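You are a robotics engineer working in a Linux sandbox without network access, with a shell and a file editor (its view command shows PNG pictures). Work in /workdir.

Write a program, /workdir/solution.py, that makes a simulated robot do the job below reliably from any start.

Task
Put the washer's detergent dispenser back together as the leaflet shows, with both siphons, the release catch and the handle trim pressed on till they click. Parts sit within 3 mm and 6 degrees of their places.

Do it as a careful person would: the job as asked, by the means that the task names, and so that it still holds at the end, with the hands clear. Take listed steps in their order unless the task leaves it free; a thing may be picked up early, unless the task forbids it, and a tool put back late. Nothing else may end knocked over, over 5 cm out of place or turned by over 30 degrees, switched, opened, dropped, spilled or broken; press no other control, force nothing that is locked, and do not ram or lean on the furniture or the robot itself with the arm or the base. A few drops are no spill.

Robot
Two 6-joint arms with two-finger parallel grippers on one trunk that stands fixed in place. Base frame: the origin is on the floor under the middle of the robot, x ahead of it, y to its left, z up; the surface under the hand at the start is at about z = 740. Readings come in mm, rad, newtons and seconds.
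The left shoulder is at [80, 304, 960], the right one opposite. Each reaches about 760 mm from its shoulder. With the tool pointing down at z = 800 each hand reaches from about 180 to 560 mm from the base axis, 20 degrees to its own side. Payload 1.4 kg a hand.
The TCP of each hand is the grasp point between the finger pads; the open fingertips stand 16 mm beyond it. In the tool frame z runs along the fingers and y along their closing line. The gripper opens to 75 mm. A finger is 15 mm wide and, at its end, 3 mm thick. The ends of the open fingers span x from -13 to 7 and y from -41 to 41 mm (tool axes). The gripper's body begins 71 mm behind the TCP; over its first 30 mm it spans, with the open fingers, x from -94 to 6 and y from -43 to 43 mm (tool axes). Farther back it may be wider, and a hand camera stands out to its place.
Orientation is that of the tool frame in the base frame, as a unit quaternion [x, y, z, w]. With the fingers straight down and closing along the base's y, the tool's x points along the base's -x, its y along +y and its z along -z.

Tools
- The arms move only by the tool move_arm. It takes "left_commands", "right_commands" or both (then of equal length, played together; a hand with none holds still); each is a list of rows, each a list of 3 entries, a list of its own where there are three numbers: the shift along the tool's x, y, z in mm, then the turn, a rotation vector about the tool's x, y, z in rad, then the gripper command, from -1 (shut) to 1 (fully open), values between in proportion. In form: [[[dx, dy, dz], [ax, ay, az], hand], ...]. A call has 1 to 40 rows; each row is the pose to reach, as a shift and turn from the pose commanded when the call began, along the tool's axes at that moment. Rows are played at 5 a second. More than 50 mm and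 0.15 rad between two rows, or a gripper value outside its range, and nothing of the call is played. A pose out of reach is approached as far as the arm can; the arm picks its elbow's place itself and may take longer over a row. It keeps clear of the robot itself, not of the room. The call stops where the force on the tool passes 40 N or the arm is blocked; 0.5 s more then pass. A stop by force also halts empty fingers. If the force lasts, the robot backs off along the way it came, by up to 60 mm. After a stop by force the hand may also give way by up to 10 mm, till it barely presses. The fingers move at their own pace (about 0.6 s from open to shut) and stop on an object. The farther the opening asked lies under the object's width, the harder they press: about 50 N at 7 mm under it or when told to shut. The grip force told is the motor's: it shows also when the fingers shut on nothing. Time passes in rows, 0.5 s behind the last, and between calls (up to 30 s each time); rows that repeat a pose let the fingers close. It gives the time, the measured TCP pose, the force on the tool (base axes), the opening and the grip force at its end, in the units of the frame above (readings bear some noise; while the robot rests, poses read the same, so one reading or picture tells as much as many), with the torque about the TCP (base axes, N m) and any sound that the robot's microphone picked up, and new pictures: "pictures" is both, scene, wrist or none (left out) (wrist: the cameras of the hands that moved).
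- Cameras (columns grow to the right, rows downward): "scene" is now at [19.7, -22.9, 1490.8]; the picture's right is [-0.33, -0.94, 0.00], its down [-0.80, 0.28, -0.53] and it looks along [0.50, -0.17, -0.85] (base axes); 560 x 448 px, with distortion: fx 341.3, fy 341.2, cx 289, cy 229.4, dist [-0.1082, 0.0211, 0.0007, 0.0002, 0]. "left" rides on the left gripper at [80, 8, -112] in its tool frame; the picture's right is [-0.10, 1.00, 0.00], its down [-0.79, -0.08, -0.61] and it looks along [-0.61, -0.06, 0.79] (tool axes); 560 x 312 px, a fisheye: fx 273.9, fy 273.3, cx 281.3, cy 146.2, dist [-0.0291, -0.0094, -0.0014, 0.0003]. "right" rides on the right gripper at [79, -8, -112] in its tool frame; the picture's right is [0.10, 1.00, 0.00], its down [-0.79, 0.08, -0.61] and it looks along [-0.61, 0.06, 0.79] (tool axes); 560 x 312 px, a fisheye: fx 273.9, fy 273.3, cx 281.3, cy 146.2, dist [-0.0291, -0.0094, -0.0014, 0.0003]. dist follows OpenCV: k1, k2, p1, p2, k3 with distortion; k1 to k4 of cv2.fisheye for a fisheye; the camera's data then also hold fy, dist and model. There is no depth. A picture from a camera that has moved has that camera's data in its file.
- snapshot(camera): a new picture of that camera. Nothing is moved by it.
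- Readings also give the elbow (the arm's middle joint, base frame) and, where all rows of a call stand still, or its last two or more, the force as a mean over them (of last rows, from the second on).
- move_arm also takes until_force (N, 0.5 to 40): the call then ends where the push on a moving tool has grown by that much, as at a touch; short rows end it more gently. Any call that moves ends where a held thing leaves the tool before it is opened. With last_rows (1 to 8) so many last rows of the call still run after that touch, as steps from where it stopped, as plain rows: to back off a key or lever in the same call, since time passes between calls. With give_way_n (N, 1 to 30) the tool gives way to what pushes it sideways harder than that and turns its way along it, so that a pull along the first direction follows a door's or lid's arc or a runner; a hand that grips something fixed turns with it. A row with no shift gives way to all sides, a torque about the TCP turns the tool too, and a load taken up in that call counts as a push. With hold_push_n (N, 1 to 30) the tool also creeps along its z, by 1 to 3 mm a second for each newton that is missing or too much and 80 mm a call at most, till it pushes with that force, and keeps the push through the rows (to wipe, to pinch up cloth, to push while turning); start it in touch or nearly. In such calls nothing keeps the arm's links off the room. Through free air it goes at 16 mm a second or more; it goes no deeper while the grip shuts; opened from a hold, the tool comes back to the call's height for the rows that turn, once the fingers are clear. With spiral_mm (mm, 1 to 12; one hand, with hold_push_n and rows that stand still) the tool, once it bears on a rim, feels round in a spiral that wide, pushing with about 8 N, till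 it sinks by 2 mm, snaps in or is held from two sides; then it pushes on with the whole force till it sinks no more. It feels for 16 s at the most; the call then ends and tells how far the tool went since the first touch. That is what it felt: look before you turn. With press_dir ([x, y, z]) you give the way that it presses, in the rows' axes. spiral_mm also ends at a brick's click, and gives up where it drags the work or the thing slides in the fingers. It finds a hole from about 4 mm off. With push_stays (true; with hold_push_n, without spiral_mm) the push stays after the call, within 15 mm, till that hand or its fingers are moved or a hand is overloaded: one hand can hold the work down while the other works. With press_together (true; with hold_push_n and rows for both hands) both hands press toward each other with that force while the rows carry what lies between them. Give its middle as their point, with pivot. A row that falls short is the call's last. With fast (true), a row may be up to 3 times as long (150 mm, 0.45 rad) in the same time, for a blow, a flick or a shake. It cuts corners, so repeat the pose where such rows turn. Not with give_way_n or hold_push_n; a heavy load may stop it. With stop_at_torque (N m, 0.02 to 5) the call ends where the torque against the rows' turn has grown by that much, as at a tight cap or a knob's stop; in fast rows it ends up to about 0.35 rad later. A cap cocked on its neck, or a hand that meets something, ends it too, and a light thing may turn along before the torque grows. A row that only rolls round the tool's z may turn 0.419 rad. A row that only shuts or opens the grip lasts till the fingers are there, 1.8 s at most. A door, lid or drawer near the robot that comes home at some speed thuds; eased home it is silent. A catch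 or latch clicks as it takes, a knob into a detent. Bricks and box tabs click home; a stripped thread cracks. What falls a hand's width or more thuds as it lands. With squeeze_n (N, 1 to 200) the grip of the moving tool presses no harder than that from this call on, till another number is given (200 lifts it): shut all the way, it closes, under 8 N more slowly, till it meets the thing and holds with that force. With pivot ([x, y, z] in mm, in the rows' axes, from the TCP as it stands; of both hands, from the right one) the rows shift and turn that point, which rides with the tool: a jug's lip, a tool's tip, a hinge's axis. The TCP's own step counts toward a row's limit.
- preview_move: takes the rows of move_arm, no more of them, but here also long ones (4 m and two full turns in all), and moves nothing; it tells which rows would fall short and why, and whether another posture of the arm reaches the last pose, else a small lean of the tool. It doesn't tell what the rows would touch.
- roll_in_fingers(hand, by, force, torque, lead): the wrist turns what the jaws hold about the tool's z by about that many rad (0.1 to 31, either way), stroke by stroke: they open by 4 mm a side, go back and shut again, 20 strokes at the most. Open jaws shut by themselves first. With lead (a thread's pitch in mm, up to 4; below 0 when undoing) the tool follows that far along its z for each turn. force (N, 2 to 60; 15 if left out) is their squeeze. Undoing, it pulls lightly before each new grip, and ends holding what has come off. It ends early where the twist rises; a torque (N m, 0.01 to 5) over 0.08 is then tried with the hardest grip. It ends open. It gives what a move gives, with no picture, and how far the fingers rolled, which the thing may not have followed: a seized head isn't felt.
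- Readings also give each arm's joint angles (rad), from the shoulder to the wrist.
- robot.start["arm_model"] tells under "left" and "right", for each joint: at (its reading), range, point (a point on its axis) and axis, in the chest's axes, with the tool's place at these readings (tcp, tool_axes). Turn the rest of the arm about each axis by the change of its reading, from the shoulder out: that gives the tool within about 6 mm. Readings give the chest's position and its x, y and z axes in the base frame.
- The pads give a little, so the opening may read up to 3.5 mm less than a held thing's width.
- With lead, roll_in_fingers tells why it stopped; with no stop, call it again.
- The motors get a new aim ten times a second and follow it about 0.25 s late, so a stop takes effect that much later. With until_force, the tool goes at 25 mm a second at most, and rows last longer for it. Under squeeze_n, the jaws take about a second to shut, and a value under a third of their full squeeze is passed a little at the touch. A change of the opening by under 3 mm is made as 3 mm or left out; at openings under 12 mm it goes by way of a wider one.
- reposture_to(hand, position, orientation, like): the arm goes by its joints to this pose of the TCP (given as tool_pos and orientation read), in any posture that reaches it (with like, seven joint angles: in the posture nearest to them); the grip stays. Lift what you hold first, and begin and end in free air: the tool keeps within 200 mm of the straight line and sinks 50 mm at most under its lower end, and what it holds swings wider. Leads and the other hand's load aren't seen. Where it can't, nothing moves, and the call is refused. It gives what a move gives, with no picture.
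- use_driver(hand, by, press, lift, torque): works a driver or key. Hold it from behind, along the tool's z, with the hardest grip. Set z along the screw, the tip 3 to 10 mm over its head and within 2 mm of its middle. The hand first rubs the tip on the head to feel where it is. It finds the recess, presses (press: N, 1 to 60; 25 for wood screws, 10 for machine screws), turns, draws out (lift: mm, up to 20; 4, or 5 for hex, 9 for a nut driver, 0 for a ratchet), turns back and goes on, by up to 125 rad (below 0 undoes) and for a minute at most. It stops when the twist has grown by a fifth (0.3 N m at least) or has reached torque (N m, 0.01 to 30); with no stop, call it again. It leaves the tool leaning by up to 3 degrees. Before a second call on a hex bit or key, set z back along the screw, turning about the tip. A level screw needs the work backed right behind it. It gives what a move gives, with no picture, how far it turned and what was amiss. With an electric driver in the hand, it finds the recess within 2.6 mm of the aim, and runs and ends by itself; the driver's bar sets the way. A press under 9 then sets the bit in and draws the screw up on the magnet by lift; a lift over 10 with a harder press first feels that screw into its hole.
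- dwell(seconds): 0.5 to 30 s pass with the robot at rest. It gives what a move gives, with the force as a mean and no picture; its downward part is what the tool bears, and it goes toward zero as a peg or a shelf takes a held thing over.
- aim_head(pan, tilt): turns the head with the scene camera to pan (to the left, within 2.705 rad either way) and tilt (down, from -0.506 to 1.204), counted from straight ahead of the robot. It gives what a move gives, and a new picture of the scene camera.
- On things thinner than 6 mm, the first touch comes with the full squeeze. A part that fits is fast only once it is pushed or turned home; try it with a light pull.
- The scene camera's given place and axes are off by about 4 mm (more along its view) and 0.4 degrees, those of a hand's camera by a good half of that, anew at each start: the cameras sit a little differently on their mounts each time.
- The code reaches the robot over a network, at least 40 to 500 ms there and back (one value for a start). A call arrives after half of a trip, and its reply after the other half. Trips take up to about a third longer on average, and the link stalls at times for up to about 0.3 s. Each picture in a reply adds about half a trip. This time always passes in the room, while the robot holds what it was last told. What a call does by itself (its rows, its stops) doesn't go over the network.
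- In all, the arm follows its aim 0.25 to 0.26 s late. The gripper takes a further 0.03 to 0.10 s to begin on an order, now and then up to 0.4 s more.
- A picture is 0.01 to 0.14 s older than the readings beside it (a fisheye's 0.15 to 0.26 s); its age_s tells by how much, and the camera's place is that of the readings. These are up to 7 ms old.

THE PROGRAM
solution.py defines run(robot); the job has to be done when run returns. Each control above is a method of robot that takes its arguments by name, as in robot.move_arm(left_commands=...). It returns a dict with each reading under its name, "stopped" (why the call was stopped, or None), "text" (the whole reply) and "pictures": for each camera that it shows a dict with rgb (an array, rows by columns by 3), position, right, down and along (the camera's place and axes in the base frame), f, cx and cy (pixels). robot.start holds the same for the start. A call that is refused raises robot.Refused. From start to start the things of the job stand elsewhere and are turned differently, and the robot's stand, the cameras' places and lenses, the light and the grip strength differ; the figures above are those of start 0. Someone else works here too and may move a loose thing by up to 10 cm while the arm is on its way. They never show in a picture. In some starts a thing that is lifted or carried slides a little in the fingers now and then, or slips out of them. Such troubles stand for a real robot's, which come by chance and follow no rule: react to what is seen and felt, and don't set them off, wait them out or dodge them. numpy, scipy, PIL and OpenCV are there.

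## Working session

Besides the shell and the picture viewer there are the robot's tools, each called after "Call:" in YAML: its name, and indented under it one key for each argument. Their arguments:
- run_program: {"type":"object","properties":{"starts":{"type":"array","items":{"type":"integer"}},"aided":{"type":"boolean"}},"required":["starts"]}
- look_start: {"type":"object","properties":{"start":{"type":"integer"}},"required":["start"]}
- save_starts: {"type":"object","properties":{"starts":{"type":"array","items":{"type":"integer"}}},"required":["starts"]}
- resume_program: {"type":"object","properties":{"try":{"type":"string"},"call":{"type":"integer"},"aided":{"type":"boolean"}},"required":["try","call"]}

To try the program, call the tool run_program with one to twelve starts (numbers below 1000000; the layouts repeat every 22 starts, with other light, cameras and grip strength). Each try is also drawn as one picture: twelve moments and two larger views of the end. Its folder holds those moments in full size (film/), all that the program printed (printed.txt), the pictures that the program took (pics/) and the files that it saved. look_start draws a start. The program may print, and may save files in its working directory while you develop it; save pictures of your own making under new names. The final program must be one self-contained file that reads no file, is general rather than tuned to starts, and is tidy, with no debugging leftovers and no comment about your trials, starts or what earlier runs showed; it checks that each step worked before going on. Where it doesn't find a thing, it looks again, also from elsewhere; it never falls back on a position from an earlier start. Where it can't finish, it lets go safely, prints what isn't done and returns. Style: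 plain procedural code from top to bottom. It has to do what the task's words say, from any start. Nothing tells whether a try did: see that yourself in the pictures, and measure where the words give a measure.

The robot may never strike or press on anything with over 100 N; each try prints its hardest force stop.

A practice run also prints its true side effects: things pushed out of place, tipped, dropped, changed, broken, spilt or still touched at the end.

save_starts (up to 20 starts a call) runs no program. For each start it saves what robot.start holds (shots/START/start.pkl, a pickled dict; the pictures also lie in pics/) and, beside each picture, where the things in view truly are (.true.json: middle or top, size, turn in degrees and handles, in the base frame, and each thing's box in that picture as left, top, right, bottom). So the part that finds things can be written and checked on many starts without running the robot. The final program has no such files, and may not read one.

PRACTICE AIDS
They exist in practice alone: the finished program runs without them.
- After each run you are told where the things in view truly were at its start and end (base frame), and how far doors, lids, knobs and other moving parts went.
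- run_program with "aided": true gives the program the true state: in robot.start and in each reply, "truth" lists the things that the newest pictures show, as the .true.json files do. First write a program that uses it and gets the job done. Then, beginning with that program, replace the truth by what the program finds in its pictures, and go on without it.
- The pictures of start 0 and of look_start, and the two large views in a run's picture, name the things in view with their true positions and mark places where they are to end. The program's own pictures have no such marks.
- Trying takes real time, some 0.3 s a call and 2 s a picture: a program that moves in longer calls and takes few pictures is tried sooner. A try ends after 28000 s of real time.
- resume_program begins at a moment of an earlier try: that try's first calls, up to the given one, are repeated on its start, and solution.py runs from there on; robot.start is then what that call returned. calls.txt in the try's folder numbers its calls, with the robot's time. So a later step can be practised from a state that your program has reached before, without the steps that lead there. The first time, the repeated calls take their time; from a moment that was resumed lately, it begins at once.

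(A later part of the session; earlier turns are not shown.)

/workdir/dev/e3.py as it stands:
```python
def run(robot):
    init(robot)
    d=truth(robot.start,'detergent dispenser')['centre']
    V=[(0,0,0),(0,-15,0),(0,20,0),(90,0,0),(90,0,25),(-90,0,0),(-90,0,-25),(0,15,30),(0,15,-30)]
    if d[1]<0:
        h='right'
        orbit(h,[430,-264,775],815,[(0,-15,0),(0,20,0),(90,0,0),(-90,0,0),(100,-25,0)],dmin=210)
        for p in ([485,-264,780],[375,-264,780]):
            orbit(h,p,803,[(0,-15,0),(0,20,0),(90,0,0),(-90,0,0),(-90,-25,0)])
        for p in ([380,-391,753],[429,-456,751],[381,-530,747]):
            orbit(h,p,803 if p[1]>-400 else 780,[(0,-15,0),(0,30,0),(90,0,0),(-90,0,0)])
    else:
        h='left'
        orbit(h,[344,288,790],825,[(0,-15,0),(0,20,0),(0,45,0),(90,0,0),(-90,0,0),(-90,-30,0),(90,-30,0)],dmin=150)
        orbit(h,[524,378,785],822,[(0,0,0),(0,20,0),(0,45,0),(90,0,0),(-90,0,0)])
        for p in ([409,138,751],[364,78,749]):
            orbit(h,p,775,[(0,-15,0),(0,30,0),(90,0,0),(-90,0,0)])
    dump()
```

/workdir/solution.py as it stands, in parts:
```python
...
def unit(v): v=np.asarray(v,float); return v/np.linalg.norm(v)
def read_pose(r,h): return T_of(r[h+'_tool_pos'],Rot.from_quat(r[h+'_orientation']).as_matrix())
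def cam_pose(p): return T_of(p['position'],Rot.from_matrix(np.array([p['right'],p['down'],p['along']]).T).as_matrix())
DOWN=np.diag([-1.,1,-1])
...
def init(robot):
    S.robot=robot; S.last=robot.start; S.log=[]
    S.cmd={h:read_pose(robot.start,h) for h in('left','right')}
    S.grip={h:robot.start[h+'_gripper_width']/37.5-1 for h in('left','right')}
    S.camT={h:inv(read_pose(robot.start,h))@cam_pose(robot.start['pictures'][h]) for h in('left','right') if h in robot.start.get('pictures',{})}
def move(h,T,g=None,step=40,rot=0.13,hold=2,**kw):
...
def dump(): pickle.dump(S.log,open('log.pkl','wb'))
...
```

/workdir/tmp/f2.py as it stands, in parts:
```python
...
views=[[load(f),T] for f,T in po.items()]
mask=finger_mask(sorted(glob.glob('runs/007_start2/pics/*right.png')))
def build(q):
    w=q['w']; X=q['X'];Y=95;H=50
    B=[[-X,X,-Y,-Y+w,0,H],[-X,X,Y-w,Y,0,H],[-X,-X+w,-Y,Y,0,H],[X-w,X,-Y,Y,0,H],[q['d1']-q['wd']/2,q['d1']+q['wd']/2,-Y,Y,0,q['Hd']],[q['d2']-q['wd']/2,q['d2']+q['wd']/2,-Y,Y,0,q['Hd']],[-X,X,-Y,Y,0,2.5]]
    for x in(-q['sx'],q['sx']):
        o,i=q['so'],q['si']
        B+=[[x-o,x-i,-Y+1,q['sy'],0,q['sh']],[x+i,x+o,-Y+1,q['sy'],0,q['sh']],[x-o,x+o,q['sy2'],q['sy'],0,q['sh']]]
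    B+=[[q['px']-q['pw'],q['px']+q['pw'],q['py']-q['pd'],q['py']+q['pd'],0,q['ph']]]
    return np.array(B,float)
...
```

View /workdir/tmp/a.png

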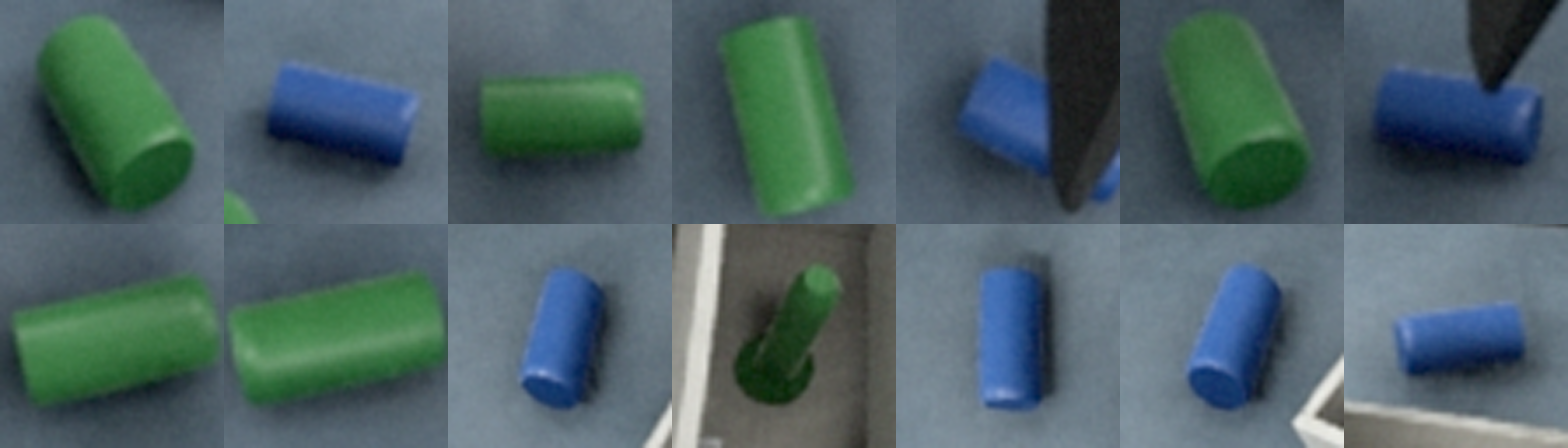

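```bash
cd /workdir; mkdir -p src
cat > src/p1_geometry.py <<'EOF'
"""Puts the washer's detergent dispenser together in the order of its leaflet.

Lengths are in mm, poses are 4x4 matrices. Every part has its origin in the middle of its
underside, with x to the right, y to the rear and z up as it sits in the dispenser.
"""
import cv2
import numpy as np
from scipy.spatial import ConvexHull
from scipy.spatial.transform import Rotation

TABLE_Z = 740.0
X, Y, Z = np.eye(3)
DEG = np.pi / 180


# ---------------------------------------------------------------- poses

def turn(vector):
    return Rotation.from_rotvec(vector).as_matrix()


def pose(place=(0, 0, 0), axes=np.eye(3)):
    place, axes = np.asarray(place, float), np.asarray(axes, float)
    T = np.zeros(np.broadcast_shapes(place.shape[:-1], axes.shape[:-2]) + (4, 4))
    T[..., :3, :3], T[..., :3, 3], T[..., 3, 3] = axes, place, 1
    return T


def inv(T):
    return np.linalg.inv(T)


def apply(T, points):
    return np.asarray(points, float) @ np.swapaxes(T[..., :3, :3], -1, -2) + (T[:3, 3] if T.ndim == 2 else T[..., None, :3, 3])


def unit(v):
    return v / (np.linalg.norm(v, axis=-1, keepdims=True) + 1e-12)


def to_pose(step):
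    return pose(step[:3], turn(step[3:]))


def to_step(T):
    return np.r_[T[:3, 3], Rotation.from_matrix(T[:3, :3]).as_rotvec()]


def shifted(T, by):
    return pose(by) @ T


def turned(T, vector, about):
    R = turn(vector)
    return pose(about - R @ about, R) @ T


def angle_between(a, b):
    return np.arccos(np.clip(np.sum(unit(a) * unit(b), -1), -1, 1))


def aligning(a, b):
    """The smallest turn that takes direction a to direction b."""
    return unit(np.cross(a, b)) * angle_between(a, b)


# ---------------------------------------------------------------- the arms

SIDE = {'left': 1.0, 'right': -1.0}
OTHER = {'left': 'right', 'right': 'left'}
DOWN = np.diag([-1.0, 1.0, -1.0])
JOINT_LOW = np.array([-2.58, -1.535, 0.035, -1.535, 0.035, -2.059])
JOINT_HIGH = np.array([3.01, 2.059, 3.054, 1.535, 3.106, 2.059])
UPPER_ARM, FOREARM, FOREARM_RISE, WRIST_LINK, SHOULDER_OUT = 264.0, 245.0, 60.0, 74.0, 20.0
WRIST_IN_TOOL = np.array([-44.0, 0.0, -166.3])


def arm_base(hand):
    return np.array([60.0, 300.0 * SIDE[hand], 960.0])


def joints_for(hand, T):
    """Joint angles for tool poses, and how much room is left to the nearest limit (below 0: out of reach)."""
    s, R = SIDE[hand], T[..., :3, :3]
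    wrist = T[..., :3, 3] + R @ WRIST_IN_TOOL - arm_base(hand)
    swing = np.arctan2(wrist[..., 1], wrist[..., 0])
    cos, sin, along = np.cos(swing), np.sin(swing), R[..., 2]
    lean = np.arctan2(along[..., 0] * cos + along[..., 1] * sin, -along[..., 2])
    aside = np.arcsin(np.clip(along[..., 1] * cos - along[..., 0] * sin, -1, 1))
    out = np.hypot(wrist[..., 0], wrist[..., 1]) - SHOULDER_OUT - WRIST_LINK * np.sin(lean)
    up = wrist[..., 2] + WRIST_LINK * np.cos(lean)
    a, b, span = UPPER_ARM, np.hypot(FOREARM, FOREARM_RISE), np.hypot(out, up)
    bend = np.arccos(np.clip((span ** 2 - a * a - b * b) / (2 * a * b), -1, 1))
    shoulder = np.arctan2(out, up) - np.arctan2(b * np.sin(bend), a + b * np.cos(bend))
    elbow = bend + np.arctan2(FOREARM_RISE, FOREARM)
    level = -np.stack([np.cos(lean) * cos, np.cos(lean) * sin, np.sin(lean)], -1)
    roll = np.arctan2(np.sum(np.cross(level, R[..., 0]) * along, -1), np.sum(level * R[..., 0], -1))
    q = np.stack([-s * swing, shoulder, elbow, np.pi - lean - shoulder - elbow, np.pi / 2 + s * aside, -s * roll], -1)
    return q, np.minimum(np.minimum(q - JOINT_LOW, JOINT_HIGH - q).min(-1), (a + b - span) / 100)


def arm_points(hand, q):
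    """Shoulder, elbow and the two wrist points, with the tool's axes."""
    s = SIDE[hand]
    swing, fore, lean = -s * q[0], q[1] + q[2], np.pi - q[1] - q[2] - q[3]
    out = np.cumsum([SHOULDER_OUT, UPPER_ARM * np.sin(q[1]), FOREARM * np.sin(fore) - FOREARM_RISE * np.cos(fore),
                     WRIST_LINK * np.sin(lean)])
    up = np.cumsum([0, UPPER_ARM * np.cos(q[1]), FOREARM * np.cos(fore) + FOREARM_RISE * np.sin(fore),
                    -WRIST_LINK * np.cos(lean)])
    points = arm_base(hand) + np.stack([out * np.cos(swing), out * np.sin(swing), up], 1)
    return points, turn(Z * swing) @ turn(-Y * lean) @ turn(X * s * (q[4] - np.pi / 2)) @ DOWN @ turn(-Z * s * q[5])


def tool_for(hand, q):
    points, R = arm_points(hand, q)
    return pose(points[-1] - R @ WRIST_IN_TOOL, R)


EOF
cat > src/p2_shapes.py <<'EOF'
# ---------------------------------------------------------------- shapes

def within(boxes, points):
    return ((points[:, None] > boxes[:, 0::2]) & (points[:, None] < boxes[:, 1::2])).all(-1).any(-1)


def solid(boxes=(), cylinders=(), spacing=2.0):
    """A shape of boxes (x, x, y, y, z, z) and upright cylinders (x, y, radius, z, z).

    Its edges are sampled as rows of point, direction and the normals of the two faces that meet there.
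    """
    boxes, cylinders = np.array(boxes, float).reshape(-1, 6), np.array(cylinders, float).reshape(-1, 5)
    edges, axes = [], np.eye(3)
    for box in boxes:
        for k in range(3):
            u, v, length = (k + 1) % 3, (k + 2) % 3, box[2 * k + 1] - box[2 * k]
            count = int(length / spacing) if length > 3.5 else 0
            for t in box[2 * k] + length * (np.arange(count) + 0.5) / max(count, 1):
                for i, j in np.ndindex(2, 2):
                    point = axes[k] * t + axes[u] * box[2 * u + i] + axes[v] * box[2 * v + j]
                    edges.append([point, axes[k], axes[u] * (2 * i - 1), axes[v] * (2 * j - 1)])
    for x, y, radius, low, high in cylinders:
        for a in np.linspace(0, 2 * np.pi, int(2 * np.pi * radius / spacing), endpoint=False):
            out = np.array([np.cos(a), np.sin(a), 0])
            edges += [[out * radius + (x, y, z), np.cross(Z, out), out, Z * up] for z, up in ((low, -1), (high, 1))]
    edges = np.array(edges)
    cores = np.array([[x - r * 0.7, x + r * 0.7, y - r * 0.7, y + r * 0.7, low, high] for x, y, r, low, high in cylinders])
    hulls = np.array([[x - r, x + r, y - r, y + r, low, high] for x, y, r, low, high in cylinders])
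    opaque, bulk = np.vstack([boxes, cores.reshape(-1, 6)]), np.vstack([boxes, hulls.reshape(-1, 6)])
    point, a, b = edges[:, 0], edges[:, 2] * 0.15, edges[:, 3] * 0.15
    buried = within(opaque, point + a + b) | within(opaque, point + a - b) | within(opaque, point - a + b)
    low, high = bulk[:, 0::2].min(0), bulk[:, 1::2].max(0)
    return {'edges': edges[~buried], 'cylinders': cylinders, 'opaque': opaque, 'bulk': bulk, 'spacing': spacing,
            'low': low, 'high': high, 'middle': (low + high) / 2}


def dispenser_boxes():
    boxes = [(-78, 78, -95, -92, 0, 50), (-78, 78, 92, 95, 0, 50), (-78, 78, -95, 95, 0, 3), (-56.25, -32.25, 73, 92, 0, 40)]
    boxes += [(x - 1.5, x + 1.5, -95, 95, 0, 50) for x in (-76.5, -12, 34, 76.5)]
    for x in (-55, 55):
        boxes += [(x - 7.5, x - 5.5, -93, -80, 0, 50), (x + 5.5, x + 7.5, -93, -80, 0, 50), (x - 7.5, x + 7.5, -82, -80, 0, 50)]
    return boxes


def plate_boxes(width, tab):
    return [(-width / 2, width / 2, -2, 2, 0, 45), (-tab / 2, tab / 2, -2, 2, 44, 65)]


def panel_boxes():
    hooks = [box for x in (-55, 55) for box in ((x - 4, x + 4, 6, 22, 50, 56), (x - 4, x + 4, 14, 22, 26, 51))]
    return [(-95, 95, -7, 7, 0, 66)] + hooks


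POSTS = [(11, 52, 4.5, 3, 35), (55.25, 56, 4.5, 3, 35)]
SHAPE = {
    'dispenser': solid(dispenser_boxes(), POSTS, 3.0),
    'blue siphon': solid((), [(0, 0, 9, 0, 35)], 1.5),
    'green siphon': solid((), [(0, 0, 9, 0, 35)], 1.5),
    'softener cover': solid([(-24.5, 24.5, -45, 45, 7, 10), (-20.5, 20.5, -42, 42, 0, 8), (-3, 3, -22, 22, 9, 26)]),
    'release catch': solid([(-15, 15, -9.5, 9.5, 0, 22)], (), 1.5),
    'gel flap': solid(plate_boxes(60, 20)),
    'bleach baffle': solid(plate_boxes(38, 20)),
    'front panel': solid(panel_boxes(), [(x, 0, 3, 65, 73) for x in (-35, 35)], 2.5),
    'handle trim': solid([(-55, 55, -8, 8, 0, 14)]),
}
HUES = {'blue siphon': (95, 155), 'gel flap': (160, 197), 'green siphon': (198, 250), 'bleach baffle': (270, 328),
        'release catch': (335, 385), 'softener cover': (35, 88)}


EOF
cat > src/p3_vision.py <<'EOF'
# ---------------------------------------------------------------- pictures

def project(view, points):
    """Pixels of points given in the camera's frame."""
    k, x, y, z = view['dist'], points[..., 0], points[..., 1], points[..., 2]
    if view['model'] == 'fisheye':
        r = np.hypot(x, y) + 1e-9
        t = np.minimum(np.arctan2(r, z), 1.5)
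        scale = t * (1 + t ** 2 * (k[0] + t ** 2 * (k[1] + t ** 2 * (k[2] + t ** 2 * k[3])))) / r
        a, b = x * scale, y * scale
    else:
        x, y = np.clip(x / np.maximum(z, 1), -2, 2), np.clip(y / np.maximum(z, 1), -2, 2)
        r = x * x + y * y
        scale = 1 + r * (k[0] + r * (k[1] + r * k[4]))
        a = x * scale + 2 * k[2] * x * y + k[3] * (r + 2 * x * x)
        b = y * scale + 2 * k[3] * x * y + k[2] * (r + 2 * y * y)
    return np.stack([view['f'] * a + view['cx'], view['fy'] * b + view['cy']], -1)


def sample(image, pixels):
    flat = pixels.reshape(-1, 2).astype(np.float32)
    grid = np.pad(flat, ((0, 500 - len(flat) % 500), (0, 0))).reshape(-1, 500, 2)
    values = cv2.remap(image, grid, None, cv2.INTER_LINEAR, borderMode=cv2.BORDER_REPLICATE)
    return values.reshape((-1,) + image.shape[2:])[:len(flat)].reshape(pixels.shape[:-1] + image.shape[2:])


def in_picture(view, pixels, border=4):
    rows, columns = view['rgb'].shape[:2]
    fits = (pixels > border).all(-1) & (pixels[..., 0] < columns - 1 - border) & (pixels[..., 1] < rows - 1 - border)
    if view['model'] == 'fisheye':
        fits &= np.linalg.norm(pixels - (view['cx'], view['cy']), axis=-1) < 265
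    return fits


def make_view(picture):
    """A picture with its camera's pose and its colours balanced on the grey gripper or on the white things."""
    view = dict(picture, maps={}, screens=[])
    axes = np.array([picture['right'], picture['down'], picture['along']]).T
    view['pose'] = pose(picture['position'], Rotation.from_matrix(axes).as_matrix())
    view['colour'] = rgb = picture['rgb'].astype(np.float32)
    if picture['model'] == 'fisheye':
        neutral = rgb[-40:-10, 220:340].reshape(-1, 3).mean(0)
    else:
        pixels = rgb.reshape(-1, 3)
        pixels = pixels[pixels.max(1) < 252]
        neutral = np.median(pixels[pixels.sum(1) >= np.percentile(pixels.sum(1), 85)], 0)
    view['log'] = np.log(cv2.GaussianBlur(rgb, (0, 0), 0.5) * (neutral.mean() / neutral).astype(np.float32) + 8)
    return view


def likeness(view, name):
    """A map that is about 1 higher on the named thing than around it."""
    if name not in view['maps']:
        log = view['log']
        a, b = log[..., 0] - log[..., 1], log[..., 2] - log[..., 1]
        strength = np.hypot(a, b)
        if name in HUES:
            low, high = HUES[name]
            off = np.abs((np.degrees(np.arctan2(b, a)) - (low + high) / 2 + 180) % 360 - 180) - (high - low) / 2
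            value = np.clip((strength - 0.3) / 0.35, 0, 1) * np.clip(1 - off / 8, 0, 1)
        else:
            value = (log[..., 1] + 1.2 * np.clip(a - b, -0.5, 0.05) - 2 * np.clip(strength - 0.35, 0, 0.4)) / 0.5
        view['maps'][name] = value.astype(np.float32)
    return view['maps'][name]


def ray_hits(boxes, starts, ways, reach, grow=-0.05):
    ways = np.where(np.abs(ways) < 1e-9, 1e-9, ways)[:, None]
    t1, t2 = (boxes[:, 0::2] - grow - starts[:, None]) / ways, (boxes[:, 1::2] + grow - starts[:, None]) / ways
    enter, leave = np.minimum(t1, t2).max(-1), np.maximum(t1, t2).min(-1)
    return ((enter < leave) & (leave > 0) & (enter < reach)).any(1)


def screened(view, points):
    """Which points (camera frame) lie behind the fingers or behind other things."""
    hidden = np.zeros(len(points), bool)
    for kind, T, body in view['screens']:
        eye, local = T[:3, 3], apply(T, points)
        if kind == 'boxes':
            hidden |= ray_hits(body, local + unit(eye - local) * 2.5, eye - local, 1, 1.2)
        else:
            start, rate = local @ body[:, :3].T + body[:, 3] - 1.0, (eye - local) @ body[:, :3].T
            t = -start / np.where(np.abs(rate) < 1e-9, 1e-9, rate)
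            enter, leave = np.where(rate < 0, t, 0).max(1), np.where(rate >= 0, t, 1).min(1)
            hidden |= np.maximum(enter, 0) < np.minimum(leave, 1)
    return hidden


def outline(view, name, T):
    """The edges in sight of a thing at pose T in the camera's frame.

    Gives their points (the thing's frame), pixels, normals in the picture, whether the thing's likeness
    falls off along that normal, and the share of its edges that is in sight.
    """
    shape, eye = SHAPE[name], inv(T)[:3, 3]
    edges = [shape['edges']]
    for x, y, radius, low, high in shape['cylinders']:
        toward = np.array([eye[0] - x, eye[1] - y, 0])
        spread = np.arccos(min(1, radius / np.linalg.norm(toward)))
        for sign in (-1, 1):
            out = turn(Z * sign * spread) @ unit(toward)
            edges.append([[out * radius + (x, y, z), Z, unit(toward), 2 * out - unit(toward)]
                          for z in np.arange(low + 2, high - 1.9, shape['spacing'] * 0.7)])
    point, along, a, b = np.concatenate(edges).transpose(1, 0, 2)
    sight = unit(eye - point)
    face_a, face_b = np.sum(sight * a, 1), np.sum(sight * b, 1)
    keep = (np.maximum(face_a, face_b) > 0.12) & ~ray_hits(shape['opaque'], point, eye - point, 1)
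    out = a + b
    if name == 'dispenser':
        out = np.where(a[:, 2:] > 0.5, b, a)
        keep &= (np.maximum(a[:, 2], b[:, 2]) > 0.5) & (point[:, 2] > 38)
        border = np.ones(len(point), bool)
    else:
        border = (face_a * face_b <= 0) & ~ray_hits(shape['opaque'], point + out * 0.8, -sight, 1e3)
        if name == 'handle trim':
            top = np.where(a[:, 2] > 0.5, face_a, np.where(b[:, 2] > 0.5, face_b, -1)) > 0.12
            out, border, keep = np.where(a[:, 2:] > 0.5, b, a), top, keep & top
    point, along, out, border = point[keep], along[keep], out[keep], border[keep]
    seen = apply(T, point)
    pixel = project(view, seen)
    tangent = project(view, apply(T, point + along * 0.1)) - pixel
    normal = unit(tangent[:, ::-1] * (-1, 1))
    normal *= np.where(np.sum((project(view, apply(T, point + out * 0.1)) - pixel) * normal, 1) < 0, -1, 1)[:, None]
    clear = in_picture(view, pixel) & ~screened(view, seen)
    return point[clear], pixel[clear], normal[clear], border[clear], clear.sum() / max(len(clear), 1)


def contrast(view, name, pixel, normal, shifts, blur):
    """How well an outline parts the thing's likeness from its surroundings, for each shift in the picture."""
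    key = (name, blur)
    if key not in view['maps']:
        view['maps'][key] = cv2.GaussianBlur(likeness(view, name), (0, 0), blur)
    image, at, gap = view['maps'][key], pixel + shifts[:, None], normal * (0.7 + blur)
    return np.clip((sample(image, at - gap) - sample(image, at + gap)) / 0.6, -0.5, 1).mean(1)


def search(view, name, guesses, reach, step=2.0):
    """Tries each guess (camera frame) at every shift within reach pixels; gives (score, pose), the best first."""
    line = np.arange(-np.ceil(reach / step), np.ceil(reach / step) + 1) * step
    shifts = np.stack(np.meshgrid(line, line), -1).reshape(-1, 2)
    found = []
    for T in guesses:
        _, pixel, normal, border, share = outline(view, name, T)
        pixel, normal = pixel[border], normal[border]
        if len(pixel) < 8:
            continue
        some = np.linspace(0, len(pixel) - 1, min(len(pixel), 140)).astype(int)
        scores = contrast(view, name, pixel[some], normal[some], shifts, step * 0.5)
        scores -= 0.04 * np.sum((shifts / (reach + step)) ** 2, 1)
        centre = apply(T, SHAPE[name]['middle'])
        swings = np.array([np.cross(centre, X), np.cross(centre, Y)])
        swings = unit(swings) * 0.01
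        moves = np.array([project(view, turn(w) @ centre) - project(view, centre) for w in swings])
        swing = np.linalg.solve(moves.T, shifts[scores.argmax()]) @ swings
        found.append((scores.max() * min(1, 0.4 + 1.5 * share), pose(axes=turn(swing)) @ T))
    return sorted(found, key=lambda item: -item[0])


def edge_offsets(view, name, pixel, normal, border, reach):
    """For each edge point the distance along its normal to the edge in the picture, and a weight."""
    steps = np.arange(-reach - 1, reach + 1.01, 0.5)
    line = pixel[:, None] + steps[:, None] * normal[:, None]
    aside = (normal[:, ::-1] * (-0.8, 0.8))[:, None]
    colour = sum(sample(view['colour'], line + k * aside) for k in (-1, 0, 1)) / 3
    slope = np.linalg.norm(colour[:, 2:] - colour[:, :-2], axis=2) / 1.73
    line, steps = line[:, 1:-1], steps[1:-1]
    like = likeness(view, name)
    inner, outer = sample(like, line - 1.8 * normal[:, None]), sample(like, line + 1.8 * normal[:, None])
    trust = np.clip((inner - outer) / 0.4, 0, 1)
    crease = np.clip(np.minimum(inner, outer) * 2, 0, 1) if name in HUES else np.ones_like(inner)
    trust = np.where(border[:, None], trust, 0.6 * crease * (reach < 2.6))
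    peak = (slope[:, 1:-1] > slope[:, :-2]) & (slope[:, 1:-1] >= slope[:, 2:])
    merit = np.where(peak, np.sqrt(slope * 1.0)[:, 1:-1] * trust[:, 1:-1], 0) * np.exp(-0.5 * (steps[1:-1] / reach) ** 2)
    rows, best = np.arange(len(pixel)), merit.argmax(1) + 1
    before, top, after = slope[rows, best - 1], slope[rows, best], slope[rows, best + 1]
    offset = steps[best] + np.clip(0.25 * (before - after) / np.minimum(before - 2 * top + after, -1e-6), -0.5, 0.5)
    return offset, np.clip((top - 2.5) / 12, 0, 1) * trust[rows, best] * (merit.max(1) > 0)


def refine(view, name, T, prior, information, reaches=(5, 4, 3, 2, 2, 1.5)):
    """Fits the thing's edges to the picture, held toward a prior pose (information: about the thing's own axes).

    Gives the pose in the camera's frame, the share of its border that fits, and what the picture tells of the pose.
    """
    fit, told = 0.0, np.zeros((6, 6))
    for reach in reaches:
        point, pixel, normal, border, _ = outline(view, name, T)
        if border.sum() < 8:
            return T, 0.0, told
        offset, weight = edge_offsets(view, name, pixel, normal, border, reach)
        nudges = np.diag([0.1, 0.1, 0.1, 0.002, 0.002, 0.002])
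        rates = np.stack([np.sum((project(view, apply(T @ to_pose(n), point)) - pixel) * normal, 1) / n.sum() for n in nudges], 1)
        away, step = to_step(inv(prior) @ T), np.zeros(6)
        for width in (reach * 0.6, reach * 0.4, reach * 0.25, max(0.35, reach * 0.15)):
            miss = offset - rates @ step
            share = weight / (1 + (miss / width) ** 2) ** 1.5 / (0.5 + 0.25 * reach) ** 2
            told = rates.T @ (rates * share[:, None])
            step = np.linalg.solve(told + information, rates.T @ (share * offset) - information @ away)
        T = T @ to_pose(step)
        fit = np.mean((np.abs(offset - rates @ step) < 0.8)[border] * np.clip(weight[border] * 3, 0, 1))
    return T, fit, told


def spread(millimetres, degrees):
    """Information matrix for standard deviations along and about the three axes."""
    return np.diag(1 / np.r_[np.broadcast_to(millimetres, 3), np.broadcast_to(degrees, 3) * DEG] ** 2)


# Half of the gripper: rows of tool x, thickness and tool z of a finger's outline.
FINGER = np.array([(6.5, 2.5, 16), (-5, 2.5, 16), (6.5, 5, 0), (-18, 5, 0), (6.5, 9, -15), (-31, 9, -15), (6.5, 15, -30),
                   (-46, 15, -30), (6.5, 22, -40), (-60, 22, -40), (6.5, 28, -50), (-98, 28, -50), (6.5, 31, -68), (-98, 31, -68)])
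PALM = np.array([(-98, 8, -50, 50, -100, -64), (-76, -12, -32, 32, -200, -100)], float)


def finger_corners(opening, sign, rows=slice(None)):
    x, thick, z = FINGER[rows].T
    return np.vstack([np.stack([x, sign * (opening / 2 + thick * k), z], 1) for k in (0, 1)])


def gripper_screens(camera_in_tool, opening):
    screens = [('boxes', camera_in_tool, PALM)]
    for sign in (-1, 1):
        for rows in (slice(0, 6), slice(4, 10), slice(8, 14)):
            planes = np.unique(ConvexHull(finger_corners(opening, sign, rows)).equations.round(5), axis=0)
            screens.append(('planes', camera_in_tool, planes))
    return screens


EOF
cat > dev/off.py <<'EOF'
import glob,json,pickle,time,sys
for _f in sorted(glob.glob('/workdir/src/p*.py')): exec(compile(open(_f).read(),_f,'exec'))
np.set_printoptions(precision=2,suppress=True,linewidth=170)
def load(f):
    p=json.load(open(f[:-4]+'.json')); p['rgb']=cv2.imread(f)[...,::-1].copy(); p['file']=f; return p
def tile(ims,cols):
    H=max(i.shape[0] for i in ims); W=max(i.shape[1] for i in ims)
    ims=[np.pad(i,((0,H-i.shape[0]),(0,W-i.shape[1]),(0,0))) for i in ims]
    while len(ims)%cols: ims.append(np.zeros_like(ims[0]))
    return np.vstack([np.hstack(ims[i:i+cols]) for i in range(0,len(ims),cols)])
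def overlay(view,items,size=330,label='',full=False):
    px=[outline(view,n,T)[1:4:2] for n,T in items]; allp=np.vstack([p[0] for p in px]+[np.zeros((0,2))])
    if len(allp)==0 or full: allp=np.array([[0,0],view['rgb'].shape[1::-1]])
    lo=np.maximum(allp.min(0)-12,0).astype(int); hi=np.minimum(allp.max(0)+12,view['rgb'].shape[1::-1]).astype(int)
    sc=min(size/(hi-lo).max(),6)
    im=(255*(view['rgb'][lo[1]:hi[1],lo[0]:hi[0],::-1]/255.)**.7).astype(np.uint8)
    im=cv2.resize(im,None,fx=sc,fy=sc,interpolation=cv2.INTER_CUBIC)
    for p,b in px:
        for u,k in zip(((p-lo+.5)*sc-.5).round().astype(int),b):
            if 0<=u[0]<im.shape[1] and 0<=u[1]<im.shape[0]: im[u[1],u[0]]=(0,255,255) if k else (255,255,0)
    if view['model']=='fisheye': im=im[::-1,::-1].copy()
    cv2.putText(im,label,(2,11),0,.38,(0,255,255),1); return im
def ortho(p,Tc,o,a,b,ra,rb,sc=5,grid=10,gamma=.7):
    A=np.arange(ra[0],ra[1],1/sc); B=np.arange(rb[1],rb[0],-1/sc)
    P=np.array(o,float)+A[None,:,None]*np.array(a,float)+B[:,None,None]*np.array(b,float)
    uv=project(p,apply(Tc,P)).astype(np.float32)
    im=cv2.remap(p['rgb'][...,::-1].copy(),uv,None,cv2.INTER_CUBIC); im=(255*(im/255.)**gamma).astype(np.uint8)
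    for x in np.arange(np.ceil(ra[0]/grid)*grid,ra[1],grid):
        U=int(round((x-ra[0])*sc)); cv2.putText(im,'%d'%x,(U-8,10),0,.35,(0,255,255),1)
        for y in np.arange(np.ceil(rb[0]/grid)*grid,rb[1],grid):
            V=int(round((rb[1]-y)*sc)); cv2.circle(im,(U,V),1,(0,255,255),-1); cv2.putText(im,'%d'%y,(0,V+4),0,.35,(0,255,255),1)
    return im
def true_pose(t):
    n=t['name'].replace('detergent ',''); R=turn(Z*t['yaw']*DEG)
    return pose(np.array(t['centre'])-R@SHAPE[n]['middle'],R)
EOF
cat > tmp/f6.py <<'EOF'
exec(open('dev/off.py').read())
from scipy.optimize import least_squares
def views_of(run,name):
    out=[]
    for h,c,r in pickle.load(open(f'runs/{run}/log.pkl','rb')):
        if h not in r.get('pictures',{}): continue
        t=[t for t in r['truth'] if t['name']==name and t['tilt']==0]
        if not t: continue
        v=make_view(r['pictures'][h]); tool=pose(r[h+'_tool_pos'],Rotation.from_quat(r[h+'_orientation']).as_matrix())
        v['screens']=gripper_screens(inv(tool)@v['pose'],75)
        T0=inv(v['pose'])@true_pose(t[0])
        if np.linalg.norm(T0[:3,3])>260 or outline(v,name,T0)[4]<.6: continue
        s,T=search(v,name,[T0@pose(axes=turn(Z*a*DEG)) for a in(-4,0,4)],26)[0]
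        T,fit,_=refine(v,name,T,T,spread(6,3))
        out.append([v,T,fit])
    return out
def bundle(name,vs,build,par):
    keys=list(par); x0=np.array([par[k] for k in keys],float)
    for it in range(5):
        SHAPE[name]=build(dict(zip(keys,x0))); B0=SHAPE[name]['bulk']; A=np.eye(len(keys))*1.; g=np.zeros(len(keys))
        dB=[(build(dict(zip(keys,x0+.01*e)))['bulk']-B0)/.01 for e in np.eye(len(keys))]
        for item in vs:
            v,T,_=item; T,fit,_=refine(v,name,T,T,spread(6,3),(2.5,2)); item[1:]=T,fit
            P,px,n,b,_=outline(v,name,T); off,w=edge_offsets(v,name,px,n,b,2.5); w=w/(1+(off/(.9 if it<3 else .4))**2)**1.5
            on=((P[:,None]>B0[:,0::2]-1e-6)&(P[:,None]<B0[:,1::2]+1e-6)).all(-1).argmax(1)
            f=(P-B0[on,0::2])/(B0[on,1::2]-B0[on,0::2])
            J=[np.sum((project(v,apply(T,P+.1*(d[on,0::2]*(1-f)+d[on,1::2]*f)))-px)*n,1)/.1 for d in dB]
            K=[np.sum((project(v,apply(T@to_pose(e*.002),P))-px)*n,1)/.002 for e in np.eye(6)]
            J=np.array(J).T;K=np.array(K).T; H=np.linalg.inv(K.T@(K*w[:,None])+spread(6,3)); JK=J.T@(K*w[:,None])
            A+=J.T@(J*w[:,None])-JK@H@JK.T; g+=J.T@(w*off)-JK@H@K.T@(w*off)
        x0+=np.linalg.solve(A,g)
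    print(name,len(vs),np.array([f for *_,f in vs]),{k:(round(float(a),2),round(float(s),2)) for k,a,s in zip(keys,x0,np.sqrt(np.diag(np.linalg.inv(A)))*.5)})
ims=[];keep={}
def go(name,runs,build,par):
    vs=[v for r in runs for v in views_of(r,name) if v[2]>.3]; bundle(name,vs,build,par); keep[name]=vs
    for v,T,f in sorted(vs,key=lambda v:np.linalg.norm(v[1][:3,3]))[:3]: ims.append(overlay(v,[(name,T)],300 if name!='front panel' else 300))
R2,R7='007_start2','007_start7'
go('softener cover',[R2],lambda q:solid([(-q['w'],q['w'],-45,45,q['lo'],10),(-20.5,20.5,-42,42,0,q['lo']+.5),(-q['fw'],q['fw'],-q['fl'],q['fl'],9,q['fh'])]),dict(w=24.5,lo=7,fw=3,fl=22,fh=26))
go('release catch',[R2,R7],lambda q:solid([(-15,15,-q['d'],q['d'],0,q['h'])],(),1.5),dict(d=9.5,h=22))
for n,w in(('gel flap',30),('bleach baffle',19)): go(n,[R2,R7],lambda q:solid([(-w,w,-2,2,0,q['h']),(-q['t'],q['t'],-2,2,q['h']-1,q['top'])]),dict(h=45,t=10,top=65))
def pan(q):
    hooks=[b for x in(-q['hx'],q['hx']) for b in((x-q['hw'],x+q['hw'],6,q['hy'],q['b0'],q['b1']),(x-q['hw'],x+q['hw'],q['hy0'],q['hy'],q['h0'],q['b0']+1))]
    return solid([(-95,95,-q['t'],q['t'],0,q['H'])]+hooks,[(x,0,q['pr'],q['H']-1,q['pt']) for x in(-q['px'],q['px'])],2)
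go('front panel',[R7],pan,dict(t=7,H=66,hx=55,hw=4,hy=22,hy0=14,b0=50,b1=56,h0=26,pr=3,pt=73,px=35))
go('handle trim',[R2],lambda q:solid([(-55,55,-q['d'],q['d'],0,14)]),dict(d=8))
pickle.dump(keep,open('tmp/keep.pkl','wb'))
cv2.imwrite('tmp/a.png',tile(ims,6))
EOF
time python3 tmp/f6.py
```

```text
softener cover 7 [0.98 0.67 1.   0.86 0.99 1.   0.67] {'w': (24.46, 0.05), 'lo': (9.6, 0.13), 'fw': (2.75, 0.04), 'fl': (19.66, 0.08), 'fh': (26.99, 0.15)}
release catch 12 [0.9  0.89 0.9  0.92 0.92 0.99 0.8  0.94 0.95 0.91 0.85 0.82] {'d': (9.46, 0.03), 'h': (21.92, 0.16)}
gel flap 3 [0.72 0.64 0.71] {'h': (44.35, 0.29), 't': (10.91, 0.08), 'top': (65.44, 0.35)}
bleach baffle 4 [0.6  0.61 0.86 0.67] {'h': (44.79, 0.36), 't': (10.84, 0.08), 'top': (64.83, 0.36)}
front panel 5 [0.98 0.99 0.95 0.87 0.96] {'t': (8.02, 0.03), 'H': (65.53, 0.15), 'hx': (55.11, 0.07), 'hw': (3.98, 0.05), 'hy': (21.07, 0.12), 'hy0': (12.35, 0.15), 'b0': (49.73, 0.35), 'b1': (56.64, 0.22), 'h0': (26.6, 0.32), 'pr': (2.8, 0.06), 'pt': (72.81, 0.21), 'px': (35.02, 0.09)}
handle trim 6 [1.   0.92 0.96 0.99 0.85 0.88] {'d': (7.89, 0.05)}
real	0m5.115s
user	0m4.475s
sys	0m0.711s
```

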